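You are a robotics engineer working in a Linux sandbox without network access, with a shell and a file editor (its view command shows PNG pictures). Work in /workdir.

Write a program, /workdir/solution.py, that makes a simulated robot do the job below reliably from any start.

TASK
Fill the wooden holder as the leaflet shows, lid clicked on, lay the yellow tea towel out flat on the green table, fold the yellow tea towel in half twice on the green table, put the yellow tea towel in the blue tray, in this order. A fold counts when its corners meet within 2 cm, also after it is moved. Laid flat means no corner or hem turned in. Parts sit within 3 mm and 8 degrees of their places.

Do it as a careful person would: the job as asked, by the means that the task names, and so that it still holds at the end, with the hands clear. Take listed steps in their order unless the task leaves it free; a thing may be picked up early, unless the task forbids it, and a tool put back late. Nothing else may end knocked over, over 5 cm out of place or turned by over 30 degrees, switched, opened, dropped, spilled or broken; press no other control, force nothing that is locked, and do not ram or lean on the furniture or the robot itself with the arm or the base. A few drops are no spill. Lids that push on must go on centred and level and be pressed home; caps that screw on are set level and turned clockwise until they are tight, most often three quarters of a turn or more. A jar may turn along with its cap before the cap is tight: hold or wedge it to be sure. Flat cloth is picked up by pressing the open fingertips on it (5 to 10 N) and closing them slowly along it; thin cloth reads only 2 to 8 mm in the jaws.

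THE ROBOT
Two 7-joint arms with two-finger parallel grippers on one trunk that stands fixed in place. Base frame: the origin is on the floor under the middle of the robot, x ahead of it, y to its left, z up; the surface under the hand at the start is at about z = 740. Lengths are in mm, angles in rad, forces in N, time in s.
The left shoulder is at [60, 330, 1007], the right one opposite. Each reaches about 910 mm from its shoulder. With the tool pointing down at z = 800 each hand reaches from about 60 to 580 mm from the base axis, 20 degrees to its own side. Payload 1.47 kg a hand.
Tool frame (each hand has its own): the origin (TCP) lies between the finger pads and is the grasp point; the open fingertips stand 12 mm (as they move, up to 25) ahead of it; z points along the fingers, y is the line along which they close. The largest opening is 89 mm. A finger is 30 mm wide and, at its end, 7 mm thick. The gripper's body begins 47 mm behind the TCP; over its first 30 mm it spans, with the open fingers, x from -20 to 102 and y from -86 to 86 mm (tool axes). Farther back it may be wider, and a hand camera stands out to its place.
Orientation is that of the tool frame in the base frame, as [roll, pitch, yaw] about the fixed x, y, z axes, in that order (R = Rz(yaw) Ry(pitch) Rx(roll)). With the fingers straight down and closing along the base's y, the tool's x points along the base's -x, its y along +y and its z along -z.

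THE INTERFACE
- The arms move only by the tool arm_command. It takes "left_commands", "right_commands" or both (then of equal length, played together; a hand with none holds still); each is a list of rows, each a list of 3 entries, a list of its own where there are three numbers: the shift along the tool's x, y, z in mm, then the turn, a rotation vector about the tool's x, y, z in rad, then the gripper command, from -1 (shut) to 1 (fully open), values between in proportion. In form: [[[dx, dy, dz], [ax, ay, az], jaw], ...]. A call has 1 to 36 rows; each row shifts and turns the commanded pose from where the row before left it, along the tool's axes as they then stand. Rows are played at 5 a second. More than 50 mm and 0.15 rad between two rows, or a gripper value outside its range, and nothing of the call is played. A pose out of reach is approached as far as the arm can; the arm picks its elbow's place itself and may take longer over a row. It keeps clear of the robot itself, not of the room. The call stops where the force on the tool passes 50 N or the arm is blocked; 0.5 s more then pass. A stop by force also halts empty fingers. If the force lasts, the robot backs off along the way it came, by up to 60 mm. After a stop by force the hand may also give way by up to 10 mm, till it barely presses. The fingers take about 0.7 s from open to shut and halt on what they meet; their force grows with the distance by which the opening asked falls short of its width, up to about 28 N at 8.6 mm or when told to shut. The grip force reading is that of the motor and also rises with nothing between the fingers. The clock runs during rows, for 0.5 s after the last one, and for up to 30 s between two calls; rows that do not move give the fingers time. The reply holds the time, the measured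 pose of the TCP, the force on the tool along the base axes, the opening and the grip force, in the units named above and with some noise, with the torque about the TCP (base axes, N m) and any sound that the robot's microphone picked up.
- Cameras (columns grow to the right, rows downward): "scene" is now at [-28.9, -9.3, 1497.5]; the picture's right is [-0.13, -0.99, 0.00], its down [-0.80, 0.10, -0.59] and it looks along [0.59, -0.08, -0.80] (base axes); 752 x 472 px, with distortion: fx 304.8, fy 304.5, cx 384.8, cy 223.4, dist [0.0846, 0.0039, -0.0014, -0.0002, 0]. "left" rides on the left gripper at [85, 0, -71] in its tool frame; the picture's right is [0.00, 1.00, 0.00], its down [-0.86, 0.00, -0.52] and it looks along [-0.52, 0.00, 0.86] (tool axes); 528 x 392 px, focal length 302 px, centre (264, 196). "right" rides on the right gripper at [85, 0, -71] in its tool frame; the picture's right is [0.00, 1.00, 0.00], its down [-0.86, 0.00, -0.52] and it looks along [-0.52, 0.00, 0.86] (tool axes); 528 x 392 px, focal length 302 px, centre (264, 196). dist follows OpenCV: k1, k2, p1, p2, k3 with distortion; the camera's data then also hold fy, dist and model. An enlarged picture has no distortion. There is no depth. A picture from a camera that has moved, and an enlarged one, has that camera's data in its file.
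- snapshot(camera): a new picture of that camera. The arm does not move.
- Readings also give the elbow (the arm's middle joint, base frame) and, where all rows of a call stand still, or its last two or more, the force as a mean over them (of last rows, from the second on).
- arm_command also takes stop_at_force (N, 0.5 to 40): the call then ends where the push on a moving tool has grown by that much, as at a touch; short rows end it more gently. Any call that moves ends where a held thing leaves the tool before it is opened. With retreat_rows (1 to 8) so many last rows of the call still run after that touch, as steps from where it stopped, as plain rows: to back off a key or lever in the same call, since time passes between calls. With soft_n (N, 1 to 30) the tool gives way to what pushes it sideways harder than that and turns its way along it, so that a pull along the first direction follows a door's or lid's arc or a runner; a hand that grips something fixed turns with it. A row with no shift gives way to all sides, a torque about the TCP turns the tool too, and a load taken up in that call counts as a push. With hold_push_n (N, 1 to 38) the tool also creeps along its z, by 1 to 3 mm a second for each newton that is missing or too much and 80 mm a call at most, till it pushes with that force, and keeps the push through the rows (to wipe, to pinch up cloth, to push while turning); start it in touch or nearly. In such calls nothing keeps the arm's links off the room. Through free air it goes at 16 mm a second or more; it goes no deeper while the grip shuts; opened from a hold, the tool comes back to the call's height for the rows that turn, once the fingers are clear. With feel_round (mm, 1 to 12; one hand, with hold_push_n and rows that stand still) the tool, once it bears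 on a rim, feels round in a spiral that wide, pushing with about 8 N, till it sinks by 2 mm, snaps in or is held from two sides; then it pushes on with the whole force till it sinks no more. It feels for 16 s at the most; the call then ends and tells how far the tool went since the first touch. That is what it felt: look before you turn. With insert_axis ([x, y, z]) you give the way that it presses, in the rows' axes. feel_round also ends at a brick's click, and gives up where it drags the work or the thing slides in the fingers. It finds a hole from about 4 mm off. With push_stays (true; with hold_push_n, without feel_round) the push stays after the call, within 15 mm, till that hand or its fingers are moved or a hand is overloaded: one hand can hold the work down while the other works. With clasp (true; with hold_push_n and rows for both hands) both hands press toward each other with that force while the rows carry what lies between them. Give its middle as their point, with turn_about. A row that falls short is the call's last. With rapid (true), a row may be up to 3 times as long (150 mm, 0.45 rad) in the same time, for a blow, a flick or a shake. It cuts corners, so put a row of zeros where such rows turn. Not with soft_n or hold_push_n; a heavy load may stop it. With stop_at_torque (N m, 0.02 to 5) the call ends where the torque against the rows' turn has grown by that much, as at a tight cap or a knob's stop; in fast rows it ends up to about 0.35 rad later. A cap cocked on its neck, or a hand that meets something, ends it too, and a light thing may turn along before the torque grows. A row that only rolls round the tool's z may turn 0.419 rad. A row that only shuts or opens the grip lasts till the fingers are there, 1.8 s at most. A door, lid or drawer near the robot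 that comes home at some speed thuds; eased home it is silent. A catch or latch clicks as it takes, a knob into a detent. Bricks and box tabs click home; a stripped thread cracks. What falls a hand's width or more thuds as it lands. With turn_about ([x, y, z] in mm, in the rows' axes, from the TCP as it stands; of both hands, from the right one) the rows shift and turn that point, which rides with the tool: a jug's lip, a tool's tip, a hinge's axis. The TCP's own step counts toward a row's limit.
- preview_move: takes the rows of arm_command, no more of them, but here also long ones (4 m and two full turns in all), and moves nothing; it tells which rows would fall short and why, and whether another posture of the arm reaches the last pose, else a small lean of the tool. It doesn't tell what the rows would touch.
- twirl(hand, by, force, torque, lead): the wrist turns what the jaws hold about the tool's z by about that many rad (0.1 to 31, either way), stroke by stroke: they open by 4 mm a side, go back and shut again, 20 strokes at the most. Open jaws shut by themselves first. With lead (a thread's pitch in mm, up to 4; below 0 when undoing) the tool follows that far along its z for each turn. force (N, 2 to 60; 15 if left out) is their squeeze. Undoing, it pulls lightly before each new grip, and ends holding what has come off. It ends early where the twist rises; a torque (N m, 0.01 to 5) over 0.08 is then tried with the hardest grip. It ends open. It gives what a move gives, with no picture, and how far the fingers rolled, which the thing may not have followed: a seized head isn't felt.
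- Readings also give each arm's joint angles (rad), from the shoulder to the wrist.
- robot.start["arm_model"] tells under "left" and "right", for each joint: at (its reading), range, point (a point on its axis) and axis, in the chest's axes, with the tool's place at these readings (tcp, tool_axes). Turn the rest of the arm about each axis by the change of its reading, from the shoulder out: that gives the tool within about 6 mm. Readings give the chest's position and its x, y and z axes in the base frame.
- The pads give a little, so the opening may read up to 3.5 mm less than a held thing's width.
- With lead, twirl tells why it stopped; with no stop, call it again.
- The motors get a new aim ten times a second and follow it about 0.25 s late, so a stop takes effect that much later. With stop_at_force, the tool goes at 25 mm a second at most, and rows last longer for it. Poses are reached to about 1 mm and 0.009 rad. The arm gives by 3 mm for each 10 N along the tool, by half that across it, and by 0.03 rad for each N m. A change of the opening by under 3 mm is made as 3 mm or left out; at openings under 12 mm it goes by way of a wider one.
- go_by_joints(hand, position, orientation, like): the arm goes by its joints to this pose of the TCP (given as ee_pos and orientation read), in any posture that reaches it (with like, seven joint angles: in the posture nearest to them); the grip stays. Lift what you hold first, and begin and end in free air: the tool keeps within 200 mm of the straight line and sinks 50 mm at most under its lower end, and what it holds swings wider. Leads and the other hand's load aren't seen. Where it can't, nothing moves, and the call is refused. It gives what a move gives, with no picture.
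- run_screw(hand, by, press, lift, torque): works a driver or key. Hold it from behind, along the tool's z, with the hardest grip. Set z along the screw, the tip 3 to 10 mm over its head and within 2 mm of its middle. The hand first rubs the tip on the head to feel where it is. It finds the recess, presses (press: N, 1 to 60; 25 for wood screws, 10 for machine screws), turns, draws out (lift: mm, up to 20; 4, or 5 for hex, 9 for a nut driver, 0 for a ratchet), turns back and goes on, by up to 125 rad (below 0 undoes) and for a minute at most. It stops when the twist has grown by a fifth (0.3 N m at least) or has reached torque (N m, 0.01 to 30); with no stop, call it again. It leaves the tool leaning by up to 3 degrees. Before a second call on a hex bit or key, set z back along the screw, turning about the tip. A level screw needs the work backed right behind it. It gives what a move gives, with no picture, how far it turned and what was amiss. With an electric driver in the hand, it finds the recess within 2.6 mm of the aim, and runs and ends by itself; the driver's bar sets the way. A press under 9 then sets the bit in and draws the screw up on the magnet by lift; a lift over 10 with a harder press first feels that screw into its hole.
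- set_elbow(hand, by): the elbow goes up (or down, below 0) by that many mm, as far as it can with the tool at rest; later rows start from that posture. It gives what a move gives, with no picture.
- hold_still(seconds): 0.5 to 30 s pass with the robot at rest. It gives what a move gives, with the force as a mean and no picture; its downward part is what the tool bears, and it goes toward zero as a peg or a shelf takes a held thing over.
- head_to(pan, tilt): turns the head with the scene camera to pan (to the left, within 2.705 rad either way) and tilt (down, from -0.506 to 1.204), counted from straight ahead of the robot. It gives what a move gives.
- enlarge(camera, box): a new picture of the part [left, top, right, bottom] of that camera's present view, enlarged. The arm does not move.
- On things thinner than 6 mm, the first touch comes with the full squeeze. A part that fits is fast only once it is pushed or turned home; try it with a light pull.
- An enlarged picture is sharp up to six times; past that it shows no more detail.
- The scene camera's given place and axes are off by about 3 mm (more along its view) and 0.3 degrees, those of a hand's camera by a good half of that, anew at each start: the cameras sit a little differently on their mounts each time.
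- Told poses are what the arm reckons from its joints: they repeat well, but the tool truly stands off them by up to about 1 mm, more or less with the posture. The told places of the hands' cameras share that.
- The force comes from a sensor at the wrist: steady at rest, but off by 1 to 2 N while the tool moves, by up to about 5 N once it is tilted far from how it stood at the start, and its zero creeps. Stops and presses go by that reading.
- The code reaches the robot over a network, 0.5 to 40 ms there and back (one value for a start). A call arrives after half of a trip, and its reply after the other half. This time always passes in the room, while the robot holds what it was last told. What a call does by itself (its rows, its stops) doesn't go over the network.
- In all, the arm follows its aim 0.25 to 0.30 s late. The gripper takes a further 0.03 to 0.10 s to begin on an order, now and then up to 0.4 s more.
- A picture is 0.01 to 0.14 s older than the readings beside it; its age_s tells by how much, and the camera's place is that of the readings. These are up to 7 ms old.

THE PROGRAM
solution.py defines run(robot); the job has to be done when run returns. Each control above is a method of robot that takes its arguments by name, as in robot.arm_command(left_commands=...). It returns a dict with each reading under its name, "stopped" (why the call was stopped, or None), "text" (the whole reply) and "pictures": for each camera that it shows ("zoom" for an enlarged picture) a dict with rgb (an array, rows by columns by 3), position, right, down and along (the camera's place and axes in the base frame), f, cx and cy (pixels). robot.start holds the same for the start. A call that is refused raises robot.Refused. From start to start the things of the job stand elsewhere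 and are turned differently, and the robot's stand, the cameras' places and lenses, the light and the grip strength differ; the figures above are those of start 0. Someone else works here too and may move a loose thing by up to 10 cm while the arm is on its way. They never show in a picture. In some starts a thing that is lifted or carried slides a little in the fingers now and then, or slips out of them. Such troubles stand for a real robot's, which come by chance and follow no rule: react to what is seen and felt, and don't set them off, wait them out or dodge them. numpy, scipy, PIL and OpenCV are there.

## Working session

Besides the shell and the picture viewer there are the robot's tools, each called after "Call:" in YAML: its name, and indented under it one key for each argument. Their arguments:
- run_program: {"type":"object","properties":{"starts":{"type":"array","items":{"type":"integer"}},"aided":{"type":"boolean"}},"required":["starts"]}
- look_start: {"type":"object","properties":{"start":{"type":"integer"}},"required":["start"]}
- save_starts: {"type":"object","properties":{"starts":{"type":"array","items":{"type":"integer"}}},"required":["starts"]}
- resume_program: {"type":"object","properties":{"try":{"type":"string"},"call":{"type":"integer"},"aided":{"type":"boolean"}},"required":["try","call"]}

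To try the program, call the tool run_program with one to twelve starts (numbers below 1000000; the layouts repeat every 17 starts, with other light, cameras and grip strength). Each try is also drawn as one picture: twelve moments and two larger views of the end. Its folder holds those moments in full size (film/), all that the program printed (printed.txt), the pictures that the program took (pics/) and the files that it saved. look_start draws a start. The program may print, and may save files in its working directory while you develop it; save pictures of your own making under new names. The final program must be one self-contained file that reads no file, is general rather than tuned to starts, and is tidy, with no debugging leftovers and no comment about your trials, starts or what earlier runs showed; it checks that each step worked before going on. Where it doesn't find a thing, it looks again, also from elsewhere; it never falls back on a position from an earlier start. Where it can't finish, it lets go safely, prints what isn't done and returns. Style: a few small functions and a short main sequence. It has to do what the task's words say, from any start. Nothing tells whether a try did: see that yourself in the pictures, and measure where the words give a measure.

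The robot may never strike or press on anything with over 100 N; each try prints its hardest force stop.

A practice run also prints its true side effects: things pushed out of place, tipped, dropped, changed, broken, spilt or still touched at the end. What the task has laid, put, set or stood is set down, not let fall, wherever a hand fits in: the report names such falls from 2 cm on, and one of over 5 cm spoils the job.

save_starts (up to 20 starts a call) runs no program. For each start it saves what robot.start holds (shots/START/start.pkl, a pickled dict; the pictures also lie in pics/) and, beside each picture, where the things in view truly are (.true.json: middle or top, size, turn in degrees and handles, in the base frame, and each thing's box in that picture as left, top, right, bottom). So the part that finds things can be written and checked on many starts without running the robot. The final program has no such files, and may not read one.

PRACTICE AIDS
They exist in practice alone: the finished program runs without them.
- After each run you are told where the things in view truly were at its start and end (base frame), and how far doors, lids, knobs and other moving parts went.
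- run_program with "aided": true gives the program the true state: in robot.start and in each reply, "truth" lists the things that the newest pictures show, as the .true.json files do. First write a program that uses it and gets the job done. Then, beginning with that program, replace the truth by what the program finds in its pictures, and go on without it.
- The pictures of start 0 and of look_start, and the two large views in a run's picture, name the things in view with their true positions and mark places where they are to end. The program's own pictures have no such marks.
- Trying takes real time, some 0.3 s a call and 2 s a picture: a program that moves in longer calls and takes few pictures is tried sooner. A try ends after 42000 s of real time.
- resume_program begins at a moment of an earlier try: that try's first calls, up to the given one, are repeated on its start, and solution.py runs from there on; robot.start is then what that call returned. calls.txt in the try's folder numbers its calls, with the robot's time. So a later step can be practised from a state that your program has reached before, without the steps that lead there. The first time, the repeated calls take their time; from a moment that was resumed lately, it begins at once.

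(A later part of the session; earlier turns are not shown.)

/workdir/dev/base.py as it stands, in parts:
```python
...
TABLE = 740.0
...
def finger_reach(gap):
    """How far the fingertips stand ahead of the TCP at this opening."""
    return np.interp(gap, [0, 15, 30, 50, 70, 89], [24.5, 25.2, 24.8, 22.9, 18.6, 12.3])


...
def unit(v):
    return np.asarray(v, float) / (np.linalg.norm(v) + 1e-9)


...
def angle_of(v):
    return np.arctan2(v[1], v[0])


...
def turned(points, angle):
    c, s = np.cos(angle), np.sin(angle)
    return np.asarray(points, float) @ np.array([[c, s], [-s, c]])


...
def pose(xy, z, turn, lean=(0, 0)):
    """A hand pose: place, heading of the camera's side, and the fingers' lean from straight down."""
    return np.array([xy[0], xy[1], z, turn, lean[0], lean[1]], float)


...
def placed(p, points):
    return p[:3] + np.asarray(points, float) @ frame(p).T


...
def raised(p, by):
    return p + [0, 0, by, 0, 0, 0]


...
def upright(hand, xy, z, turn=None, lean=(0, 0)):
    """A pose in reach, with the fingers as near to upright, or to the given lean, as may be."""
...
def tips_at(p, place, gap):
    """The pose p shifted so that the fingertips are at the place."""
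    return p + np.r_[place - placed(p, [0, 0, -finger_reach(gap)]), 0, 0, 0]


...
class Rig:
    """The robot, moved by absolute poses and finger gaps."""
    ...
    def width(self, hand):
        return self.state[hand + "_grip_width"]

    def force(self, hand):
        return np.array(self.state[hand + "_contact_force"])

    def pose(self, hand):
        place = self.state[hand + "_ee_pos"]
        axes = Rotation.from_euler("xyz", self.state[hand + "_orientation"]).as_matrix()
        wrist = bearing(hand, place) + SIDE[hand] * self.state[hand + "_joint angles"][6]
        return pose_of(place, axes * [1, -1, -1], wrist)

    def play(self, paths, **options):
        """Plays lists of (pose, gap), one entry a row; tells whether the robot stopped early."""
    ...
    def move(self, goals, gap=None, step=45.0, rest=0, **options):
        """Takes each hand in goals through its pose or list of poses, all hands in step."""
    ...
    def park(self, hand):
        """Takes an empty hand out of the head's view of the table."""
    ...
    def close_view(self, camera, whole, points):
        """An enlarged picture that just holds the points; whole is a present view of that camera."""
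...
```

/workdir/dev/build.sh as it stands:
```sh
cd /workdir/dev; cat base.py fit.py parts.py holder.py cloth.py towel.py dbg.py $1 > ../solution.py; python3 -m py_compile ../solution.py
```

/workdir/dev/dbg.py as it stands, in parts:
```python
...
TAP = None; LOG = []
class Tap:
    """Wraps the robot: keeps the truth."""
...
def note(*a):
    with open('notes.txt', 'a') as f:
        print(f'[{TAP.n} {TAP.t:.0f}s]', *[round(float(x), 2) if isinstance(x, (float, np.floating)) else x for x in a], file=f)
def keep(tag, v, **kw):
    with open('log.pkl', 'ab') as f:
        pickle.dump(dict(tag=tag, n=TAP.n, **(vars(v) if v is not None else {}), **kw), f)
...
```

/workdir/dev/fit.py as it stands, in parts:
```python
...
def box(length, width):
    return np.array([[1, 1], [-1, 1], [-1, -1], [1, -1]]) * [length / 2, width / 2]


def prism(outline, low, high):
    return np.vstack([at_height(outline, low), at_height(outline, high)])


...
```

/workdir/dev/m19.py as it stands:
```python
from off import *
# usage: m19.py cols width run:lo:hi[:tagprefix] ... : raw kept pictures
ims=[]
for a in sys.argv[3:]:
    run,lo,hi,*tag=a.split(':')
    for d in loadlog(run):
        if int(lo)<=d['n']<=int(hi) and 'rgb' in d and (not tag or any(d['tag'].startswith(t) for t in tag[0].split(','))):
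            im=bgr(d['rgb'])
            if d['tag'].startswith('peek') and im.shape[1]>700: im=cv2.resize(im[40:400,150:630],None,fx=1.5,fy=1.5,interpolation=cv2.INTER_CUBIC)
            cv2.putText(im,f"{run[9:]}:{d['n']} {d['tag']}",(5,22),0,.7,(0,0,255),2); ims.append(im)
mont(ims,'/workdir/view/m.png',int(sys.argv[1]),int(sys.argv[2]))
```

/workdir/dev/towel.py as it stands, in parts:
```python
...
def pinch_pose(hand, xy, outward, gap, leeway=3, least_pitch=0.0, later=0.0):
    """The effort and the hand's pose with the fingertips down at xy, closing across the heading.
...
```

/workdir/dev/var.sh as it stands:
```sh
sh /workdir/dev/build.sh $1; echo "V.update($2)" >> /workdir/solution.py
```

View /workdir/runs/029_start44/film.png

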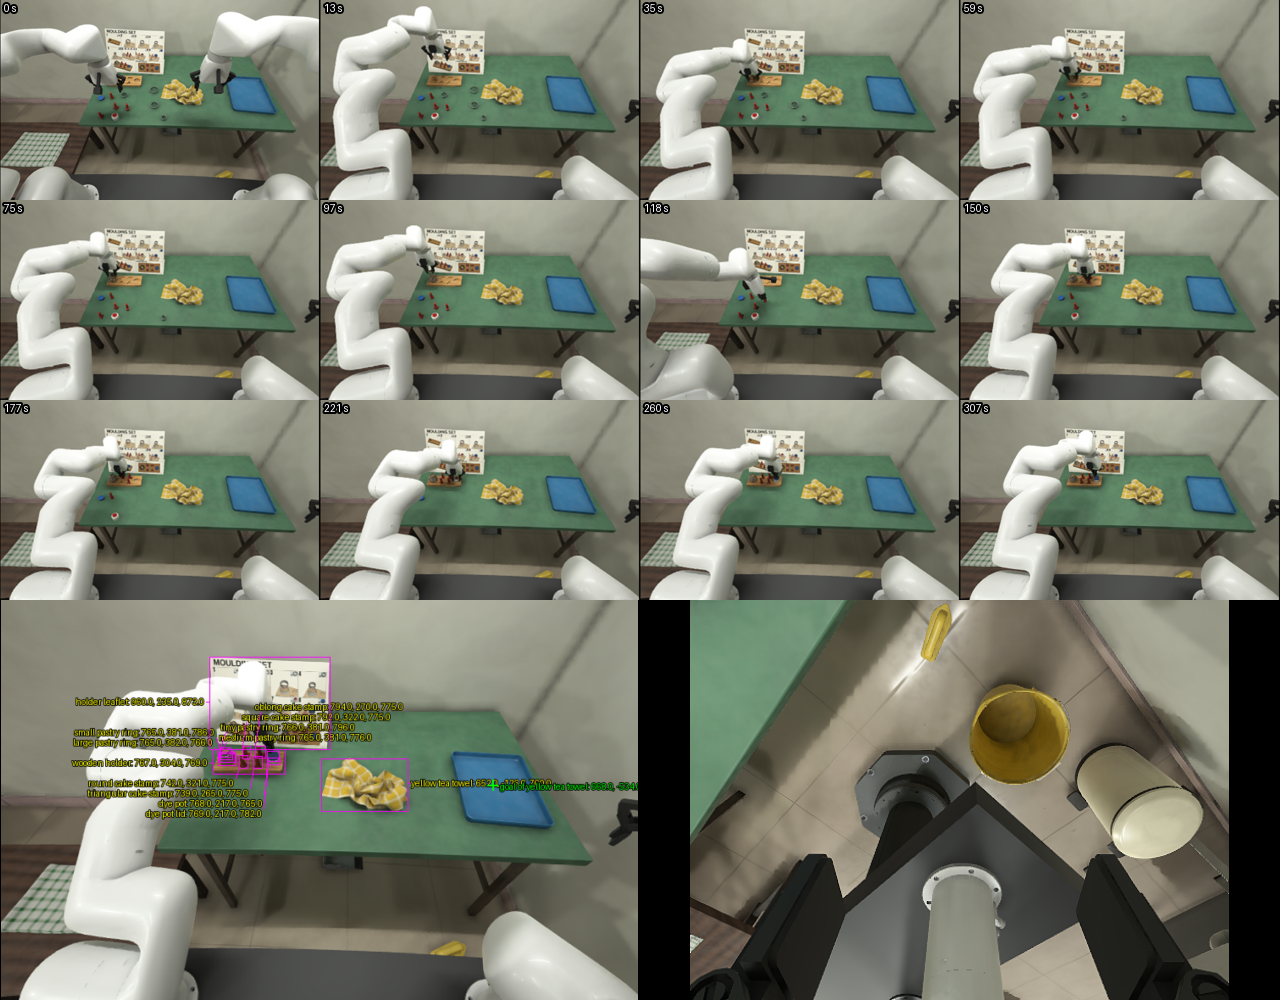

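```bash
cd /workdir/dev; cat > e14.py <<'E'
def corners(rig):
    rig.view('scene')
    return np.array(TAP.truth['yellow tea towel']['own_corners'], float)
def layer_trials(rig, trials, hand='right'):
    """Two-layer pinches at the near hems; logs the take-up of each layer on each side."""
    C = corners(rig)
    for n, v in enumerate(trials):
        v = dict(dict(gap=78, force=8, pitch=0.25, inset=32, off=0, bal=0, comp=1, until=14, rows=10, roll=0), **v); gap = v['gap']
        order = np.argsort(C[:, 1]); R, L = order[:2], order[2:]
        left = unit((C[L].mean(0) - C[R].mean(0))[:2]); ahead = turned(left, -np.pi / 2)
        spot = C[:, :2].mean(0) + v['inset'] * ahead + v['off'] * left
        p = pinch_pose(hand, spot, angle_of(-ahead), gap, 0, v['pitch'])[1]
        p = tips_at(p + np.r_[0, 0, 0, 0, v['roll'] * left], placed(p, [0, 0, -finger_reach(gap)]), gap)
        if n == 0: rig.move({hand: upright(hand, p, TABLE + 120, p[3])}, gap=gap)
        rig.move({hand: raised(p, 25)}, gap=gap); rig.move({hand: raised(p, 10)}, rest=3)
        T0, F0 = np.dot(rig.state[hand + '_torque'][:2], ahead), rig.force(hand)
        def load():
            F = rig.force(hand) - F0
            return round(F[2], 1), round(F[:2] @ left, 1), round(np.dot(rig.state[hand + '_torque'][:2], ahead) - T0, 3)
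        rig.move({hand: raised(p, -8)}, step=5, stop_at_force=3)
        rig.play({hand: [(rig.pose(hand), gap)] * 3}, hold_push_n=v['force'], push_stays=True); loads = [load()]
        for _ in range(v['bal']):
            q = rig.pose(hand); tip = placed(q, [0, 0, -finger_reach(gap)])
            T = loads[-1][2] - loads[-1][1] * finger_reach(gap) / 1000
            q = tips_at(q + np.r_[0, 0, 0, 0, 0.04 * T * left], tip, gap)
            rig.play({hand: [(q, gap)] * 3}, hold_push_n=v['force'], push_stays=True); loads.append(load())
        t0 = TAP.t
        rig.play({hand: [(raised(rig.pose(hand), v['comp'] * (finger_reach(g) - finger_reach(gap))), g) for g in [*np.linspace(gap, v['until'], v['rows']), v['until']]]}, hold_push_n=v['force'])
        w, t1 = rig.width(hand), TAP.t - t0; loads.append(load())
        view = rig.view(hand); keep('pinched', rig.close_view(hand, view, prism(box(90, 90) + spot, TABLE, TABLE + 30)))
        D = corners(rig); took = (D - C)[:, :2] @ left
        pair = {0: 1, 1: 0, 2: 3, 3: 2}
        note('TRIAL', {k: x for k, x in v.items() if k in trials[n]}, 'took L/R', *[f'{k}{pair[k]}: {-took[k]:.0f}/{took[pair[k]]:.0f}' for k in sorted(L)], 'of', (gap - w) / 2, 'loads', *[list(map(float, x)) for x in loads], 't', t1)
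        rig.play({hand: [(raised(rig.pose(hand), finger_reach(g) - finger_reach(w)), g) for g in [*np.linspace(w, gap, 8), gap]]}, hold_push_n=v['force'])
        rig.move({hand: raised(rig.pose(hand), 25)})
        E = corners(rig); note('   back', ((E - C)[:, :2] @ left).round(), 'z', E[:, 2] - TABLE, TAP.truth['yellow tea towel']['top_z']); C = E
def run(robot):
    robot = Tap(robot); rig = Rig(robot)
    rig.park('right'); rig.park('left')
    layer_trials(rig, V['trials'])
    note('real', time.time()-robot.t0)
V = dict()
E
sh var.sh e14.py "trials=[dict(force=8,off=0),dict(force=20,off=40),dict(force=20,off=-40,gap=50),dict(force=8,off=20,gap=50),dict(force=8,off=-20,bal=2),dict(force=20,off=0,pitch=0)]"
```

```text
(no output)
```

Call:
resume_program:
  try: "016_start9"
  call: 354
  aided: true

```text
start 9: the program ran to its end; ended at 744 s after 72 calls; force stops 0; side effects: ms towel is still touched; picture: runs/030_start9/film.png
truly, at the start (base frame, mm): wooden holder middle [761.0, 284.0, 769.0], turned -91.0 degrees; large pastry ring middle [627.0, 208.0, 748.0], turned -57.0 degrees; medium pastry ring middle [519.0, 405.0, 748.0], turned 91.0 degrees; small pastry ring middle [566.0, 86.0, 748.0], turned 103.0 degrees; tiny pastry ring middle [548.0, 252.0, 748.0], turned 161.0 degrees; round cake stamp middle [507.0, 479.0, 765.0], turned -123.0 degrees; square cake stamp middle [448.0, 356.0, 765.0], turned 57.0 degrees; triangular cake stamp middle [667.0, 336.0, 765.0], turned -136.0 degrees; oblong cake stamp middle [586.0, 393.0, 765.0], turned 99.0 degrees; dye pot middle [662.0, 474.0, 755.0], turned -25.0 degrees; dye pot lid middle [487.0, 265.0, 746.0], turned -109.0 degrees; yellow tea towel middle [717.0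, -80.0, 760.0], its own corners [[635.0, -123.0, 741.0], [722.0, -200.0, 752.0], [864.0, -25.0, 741.0], [720.0, 72.0, 741.0]], 28% lying open; green table top [765.0, -50.0, 740.0], turned -90.0 degrees; tray top [605.0, -466.0, 744.0], turned -91.0 degrees
truly, at the end (base frame, mm): wooden holder middle [760.0, 285.0, 769.0], turned -91.0 degrees; large pastry ring middle [761.0, 362.0, 766.0], turned -42.0 degrees; medium pastry ring middle [761.0, 363.0, 776.0], turned 84.0 degrees; small pastry ring middle [761.0, 362.0, 786.0], turned 131.0 degrees; tiny pastry ring middle [761.0, 363.0, 796.0], turned 172.0 degrees; round cake stamp middle [736.0, 303.0, 775.0], turned -142.0 degrees; square cake stamp middle [785.0, 302.0, 775.0], turned 89.0 degrees; triangular cake stamp middle [737.0, 251.0, 775.0], turned -91.0 degrees; oblong cake stamp middle [785.0, 250.0, 775.0], turned 90.0 degrees; dye pot middle [759.0, 198.0, 765.0], turned -35.0 degrees; dye pot lid middle [759.0, 198.0, 781.0], turned -103.0 degrees; yellow tea towel middle [568.0, -47.0, 747.0], its own corners [[432.0, -40.0, 741.0], [474.0, -133.0, 762.0], [475.0, -164.0, 742.0], [434.0, 17.0, 748.0]], 40% lying open; green table top [765.0, -50.0, 740.0], turned -90.0 degrees; tray top [605.0, -466.0, 744.0], turned -91.0 degrees; blue tray middle [605.0, -466.0, 752.0], turned -91.0 degrees
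```

```bash
cd /workdir; cut -c1-300 runs/030_start9/notes.txt; cd dev; python3 m19.py 3 500 030_start9:0:999:pinched
```

```text
[12 526s] TRIAL {'force': 8, 'off': 0} took L/R 01: 39/39 32: 38/39 of 31.8 loads [7.8, -0.4, -0.131] [8.1, -0.2, -0.153] t 3.8
[15 529s]    back [-4.  8.  9. -2.] z [1. 9. 1. 1.] 754.0
[23 562s] TRIAL {'force': 20, 'off': 40} took L/R 01: 30/44 32: 33/43 of -6.9 loads [12.9, 0.8, 0.014] [19.4, 0.2, -0.333] t 26.8
[26 600s]    back [-29.  37.  36. -30.] z [5. 9. 1. 4.] 771.0
[34 646s] TRIAL {'gap': 50, 'force': 20, 'off': -40} took L/R 01: 85/-13 32: 51/-17 of -20.5 loads [16.2, 0.0, -0.145] [19.8, -0.6, -0.102] t 41.3
[37 650s]    back [-91. -15. -20. -55.] z [1. 8. 1. 1.] 768.0
[45 660s] TRIAL {'gap': 50, 'force': 8, 'off': 20} took L/R 01: 0/24 32: -13/15 of 17.8 loads [7.8, -0.8, -0.04] [9.0, -1.2, -0.1] t 4.5
[48 664s]    back [22. 11.  4. 33.] z [1. 8. 1. 5.] 771.0
[58 675s] TRIAL {'force': 8, 'off': -20, 'bal': 2} took L/R 01: 33/39 32: 23/39 of 31.6 loads [7.9, -0.8, -0.078] [8.3, -0.5, -0.139] [7.9, -0.5, -0.034] [7.5, -0.9, -0.001] t 4.0
[61 679s]    back [2. 0. 2. 6.] z [ 1. 11.  1.  6.] 772.0
[69 711s] TRIAL {'force': 20, 'pitch': 0, 'off': 0} took L/R 01: 40/49 32: 33/39 of -6.5 loads [10.0, -0.2, -0.003] [21.1, -0.6, -0.15] t 26.7
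[72 744s]    back [-35.  38.  31. -27.] z [ 1. 22.  2.  8.] 778.0
[72 744s] real 1071.03
```

View /workdir/view/m.png

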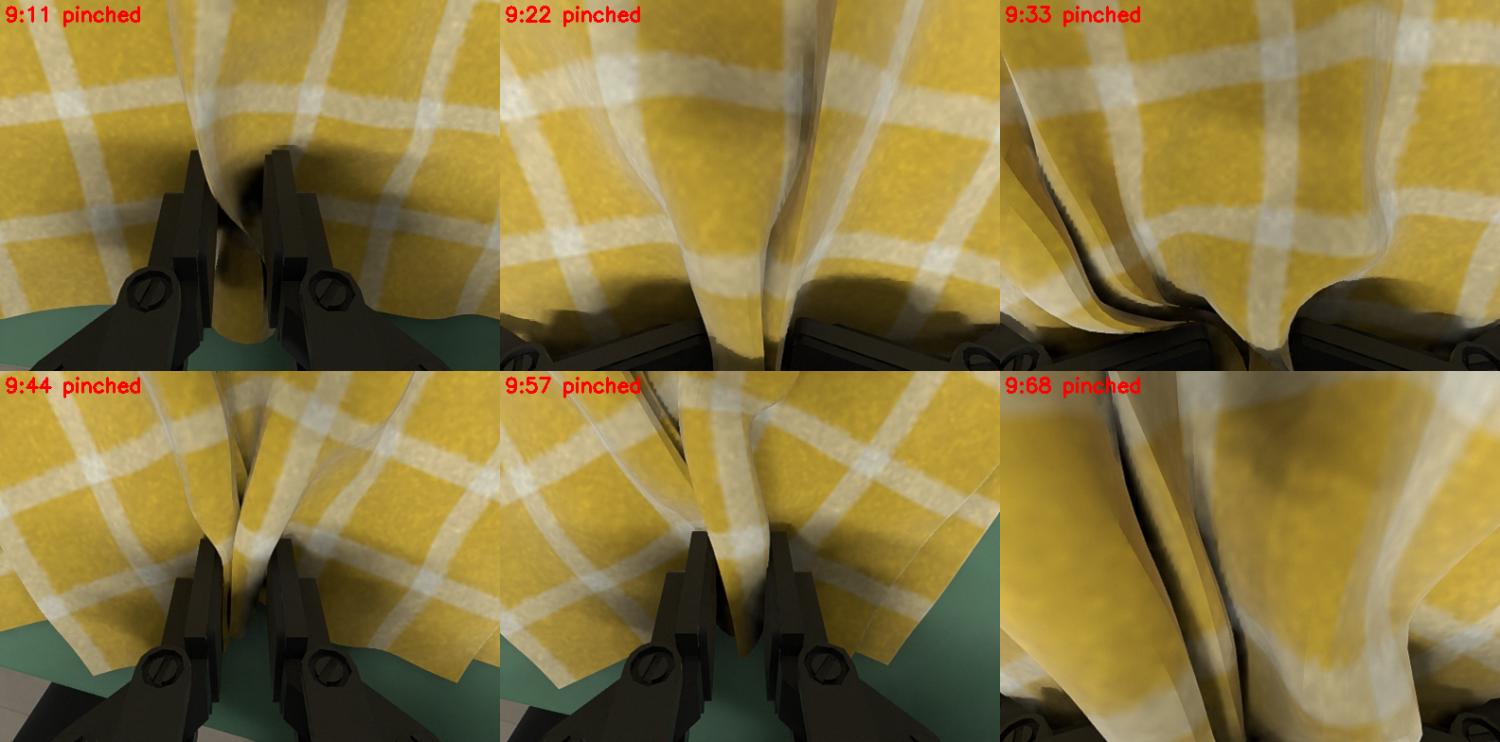

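```bash
cd /workdir/dev; cat > e15.py <<'E'
def corners(rig):
    rig.view('scene')
    return np.array(TAP.truth['yellow tea towel']['own_corners'], float)
def run(robot):
    robot = Tap(robot); rig = Rig(robot); v = V; gap = v['gap']
    C = np.array([[433., 105, 741], [493, -205, 741], [493, -205, 741], [433, 105, 741]]) if 'yellow tea towel' not in TAP.truth else None
    rig.park('right'); rig.park('left'); C = corners(rig); note('VARIANT', V)
    order = np.argsort(C[:, 1]); R, L = order[:2], order[2:]; pair = {0: 1, 1: 0, 2: 3, 3: 2}
    left = unit((C[L].mean(0) - C[R].mean(0))[:2]); ahead = turned(left, -np.pi / 2); mid = C[:, :2].mean(0) + v['off'] * left
    P = {'right': pinch_pose('right', mid + v['inset'] * ahead, angle_of(-ahead), gap, 0, v['pitch'])[1],
         'left': pinch_pose('left', mid + (226 - v['far']) * ahead, angle_of(ahead), v['fgap'], 0, 0)[1]}
    P['right'] = tips_at(P['right'] + np.r_[0, 0, 0, 0, v['roll'] * left], placed(P['right'], [0, 0, -finger_reach(gap)]), gap)
    G = {'right': gap, 'left': v['fgap']}
    def tell(tag, pic=False):
        D = corners(rig); took = (D - C)[:, :2] @ left
        note(tag, *[f'{k}{pair[k]}: {-took[k]:.0f}/{took[pair[k]]:.0f}' for k in sorted(L)], 'z', (D[:, 2] - TABLE).round(), 'F/T/w',
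             *[f"{rig.force(h)[2]:.1f}/{np.dot(rig.state[h + '_torque'][:2], ahead):.2f}/{rig.width(h):.1f}" for h in P])
        if pic: view = rig.view('right'); keep(tag, rig.close_view('right', view, prism(box(110, 110) + rig.pose('right')[:2], TABLE, TABLE + 40)))
    for h in P:
        rig.move({h: [upright(h, P[h], TABLE + 130, P[h][3], P[h][4:]), raised(P[h], 25)]}, gap=G[h], rest=1)
    for hands in v['order']:
        for h in hands: rig.move({h: raised(P[h], -8)}, step=5, stop_at_force=4)
        if v['pre']: rig.play({h: [(rig.pose(h), G[h])] * 3 for h in hands}, hold_push_n=v['force'], push_stays=True)
        rig.play({h: [(raised(rig.pose(h), v['comp'] * (finger_reach(g) - finger_reach(G[h]))), g) for g in [*np.linspace(G[h], v['until'], v['rows']), v['until']]] for h in hands}, hold_push_n=v['force'])
        tell('closed', v['pic'])
        if v['until']:
            rig.move({h: raised(rig.pose(h), v['ease']) for h in hands}); rig.move({h: rig.pose(h) for h in hands}, gap=0, rest=1)
        rig.move({h: raised(rig.pose(h), 16) for h in hands}, step=8)
    tell('lifted', v['pic'])
    rig.move({h: upright(h, rig.pose(h), rig.pose(h)[2] + 170, rig.pose(h)[3], rig.pose(h)[4:]) for h in P}, step=15, rest=2); tell('hanging')
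    note('real', time.time()-robot.t0)
V = dict(gap=78, fgap=78, force=8, pitch=0.25, inset=26, far=26, off=0, comp=1, until=14, rows=10, roll=0, pre=0, ease=6, order=[('right', 'left')], pic=1)
E
sh var.sh e15.py "off=0"
```

```text
(no output)
```

Call:
resume_program:
  try: "016_start9"
  call: 354
  aided: true

```text
start 9: the program ran to its end; ended at 541 s after 19 calls; force stops 0; side effects: ms towel is still touched; picture: runs/031_start9/film.png
truly, at the start (base frame, mm): wooden holder middle [761.0, 284.0, 769.0], turned -91.0 degrees; large pastry ring middle [627.0, 208.0, 748.0], turned -57.0 degrees; medium pastry ring middle [519.0, 405.0, 748.0], turned 91.0 degrees; small pastry ring middle [566.0, 86.0, 748.0], turned 103.0 degrees; tiny pastry ring middle [548.0, 252.0, 748.0], turned 161.0 degrees; round cake stamp middle [507.0, 479.0, 765.0], turned -123.0 degrees; square cake stamp middle [448.0, 356.0, 765.0], turned 57.0 degrees; triangular cake stamp middle [667.0, 336.0, 765.0], turned -136.0 degrees; oblong cake stamp middle [586.0, 393.0, 765.0], turned 99.0 degrees; dye pot middle [662.0, 474.0, 755.0], turned -25.0 degrees; dye pot lid middle [487.0, 265.0, 746.0], turned -109.0 degrees; yellow tea towel middle [717.0, -80.0, 760.0], its own corners [[635.0, -123.0, 741.0], [722.0, -200.0, 752.0], [864.0, -25.0, 741.0], [720.0, 72.0, 741.0]], 28% lying open; green table top [765.0, -50.0, 740.0], turned -90.0 degrees; tray top [605.0, -466.0, 744.0], turned -91.0 degrees
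truly, at the end (base frame, mm): wooden holder middle [760.0, 285.0, 769.0], turned -91.0 degrees; large pastry ring middle [761.0, 362.0, 766.0], turned -42.0 degrees; medium pastry ring middle [761.0, 363.0, 776.0], turned 84.0 degrees; small pastry ring middle [761.0, 362.0, 786.0], turned 131.0 degrees; tiny pastry ring middle [761.0, 363.0, 796.0], turned 172.0 degrees; round cake stamp middle [736.0, 303.0, 775.0], turned -142.0 degrees; square cake stamp middle [785.0, 302.0, 775.0], turned 89.0 degrees; triangular cake stamp middle [737.0, 251.0, 775.0], turned -91.0 degrees; oblong cake stamp middle [785.0, 250.0, 775.0], turned 90.0 degrees; dye pot middle [759.0, 198.0, 765.0], turned -35.0 degrees; dye pot lid middle [759.0, 198.0, 781.0], turned -103.0 degrees; yellow tea towel middle [578.0, -37.0, 876.0], its own corners [[473.0, -54.0, 804.0], [472.0, -72.0, 822.0], [474.0, -63.0, 802.0], [474.0, -56.0, 800.0]], 6% lying open; tray top [605.0, -466.0, 744.0], turned -91.0 degrees; holder leaflet middle [979.0, 206.0, 873.0], turned -85.0 degrees
```

```bash
cd /workdir/dev; sh var.sh e15.py "off=5,inset=36"
```

```text
(no output)
```

Call:
resume_program:
  try: "016_start9"
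  call: 354
  aided: true

```text
start 9: the program ran to its end; ended at 540 s after 19 calls; force stops 0; side effects: ms towel is still touched; picture: runs/032_start9/film.png
truly, at the start (base frame, mm): wooden holder middle [761.0, 284.0, 769.0], turned -91.0 degrees; large pastry ring middle [627.0, 208.0, 748.0], turned -57.0 degrees; medium pastry ring middle [519.0, 405.0, 748.0], turned 91.0 degrees; small pastry ring middle [566.0, 86.0, 748.0], turned 103.0 degrees; tiny pastry ring middle [548.0, 252.0, 748.0], turned 161.0 degrees; round cake stamp middle [507.0, 479.0, 765.0], turned -123.0 degrees; square cake stamp middle [448.0, 356.0, 765.0], turned 57.0 degrees; triangular cake stamp middle [667.0, 336.0, 765.0], turned -136.0 degrees; oblong cake stamp middle [586.0, 393.0, 765.0], turned 99.0 degrees; dye pot middle [662.0, 474.0, 755.0], turned -25.0 degrees; dye pot lid middle [487.0, 265.0, 746.0], turned -109.0 degrees; yellow tea towel middle [717.0, -80.0, 760.0], its own corners [[635.0, -123.0, 741.0], [722.0, -200.0, 752.0], [864.0, -25.0, 741.0], [720.0, 72.0, 741.0]], 28% lying open; green table top [765.0, -50.0, 740.0], turned -90.0 degrees; tray top [605.0, -466.0, 744.0], turned -91.0 degrees
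truly, at the end (base frame, mm): wooden holder middle [760.0, 285.0, 769.0], turned -91.0 degrees; large pastry ring middle [761.0, 362.0, 766.0], turned -42.0 degrees; medium pastry ring middle [761.0, 363.0, 776.0], turned 84.0 degrees; small pastry ring middle [761.0, 362.0, 786.0], turned 131.0 degrees; tiny pastry ring middle [761.0, 363.0, 796.0], turned 172.0 degrees; round cake stamp middle [736.0, 303.0, 775.0], turned -142.0 degrees; square cake stamp middle [785.0, 302.0, 775.0], turned 89.0 degrees; triangular cake stamp middle [737.0, 251.0, 775.0], turned -91.0 degrees; oblong cake stamp middle [785.0, 250.0, 775.0], turned 90.0 degrees; dye pot middle [759.0, 198.0, 765.0], turned -35.0 degrees; dye pot lid middle [759.0, 198.0, 781.0], turned -103.0 degrees; yellow tea towel middle [577.0, -32.0, 875.0], its own corners [[473.0, -50.0, 810.0], [472.0, -69.0, 809.0], [474.0, -61.0, 785.0], [477.0, -50.0, 806.0]], 6% lying open; tray top [605.0, -466.0, 744.0], turned -91.0 degrees; holder leaflet middle [979.0, 206.0, 873.0], turned -85.0 degrees
```

```bash
cd /workdir; cut -c1-250 runs/03[12]_start9/notes.txt; cd dev; python3 m19.py 4 450 031_start9:0:999 032_start9:0:999
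```

```text
[3 513s] VARIANT {'gap': 78, 'fgap': 78, 'force': 8, 'pitch': 0.25, 'inset': 26, 'far': 26, 'off': 0, 'comp': 1, 'until': 14, 'rows': 10, 'roll': 0, 'pre': 0, 'ease': 6, 'order': [('right', 'left')], 'pic': 1}
[9 529s] closed 01: 26/35 32: 22/36 z [2. 8. 1. 1.] F/T/w 9.5/-0.16/14.8 7.6/0.02/14.4
[15 537s] lifted 01: 36/60 32: 32/51 z [2. 7. 1. 1.] F/T/w -0.7/-0.04/4.4 0.1/0.00/4.4
[19 541s] hanging 01: 156/136 32: 153/158 z [64. 82. 62. 60.] F/T/w -0.7/-0.04/4.4 0.2/-0.05/4.4
[19 541s] real 119.43
[3 513s] VARIANT {'gap': 78, 'fgap': 78, 'force': 8, 'pitch': 0.25, 'inset': 36, 'far': 26, 'off': 5, 'comp': 1, 'until': 14, 'rows': 10, 'roll': 0, 'pre': 0, 'ease': 6, 'order': [('right', 'left')], 'pic': 1}
[9 529s] closed 01: 29/35 32: 31/33 z [1. 8. 1. 1.] F/T/w 9.7/-0.06/14.8 7.8/0.04/14.8
[15 537s] lifted 01: 44/35 32: 40/32 z [2. 9. 1. 1.] F/T/w -0.3/-0.01/3.7 0.2/0.01/6.3
[19 540s] hanging 01: 153/140 32: 148/159 z [70. 69. 45. 66.] F/T/w -0.3/-0.00/3.7 0.3/0.01/6.3
[19 540s] real 150.68
```

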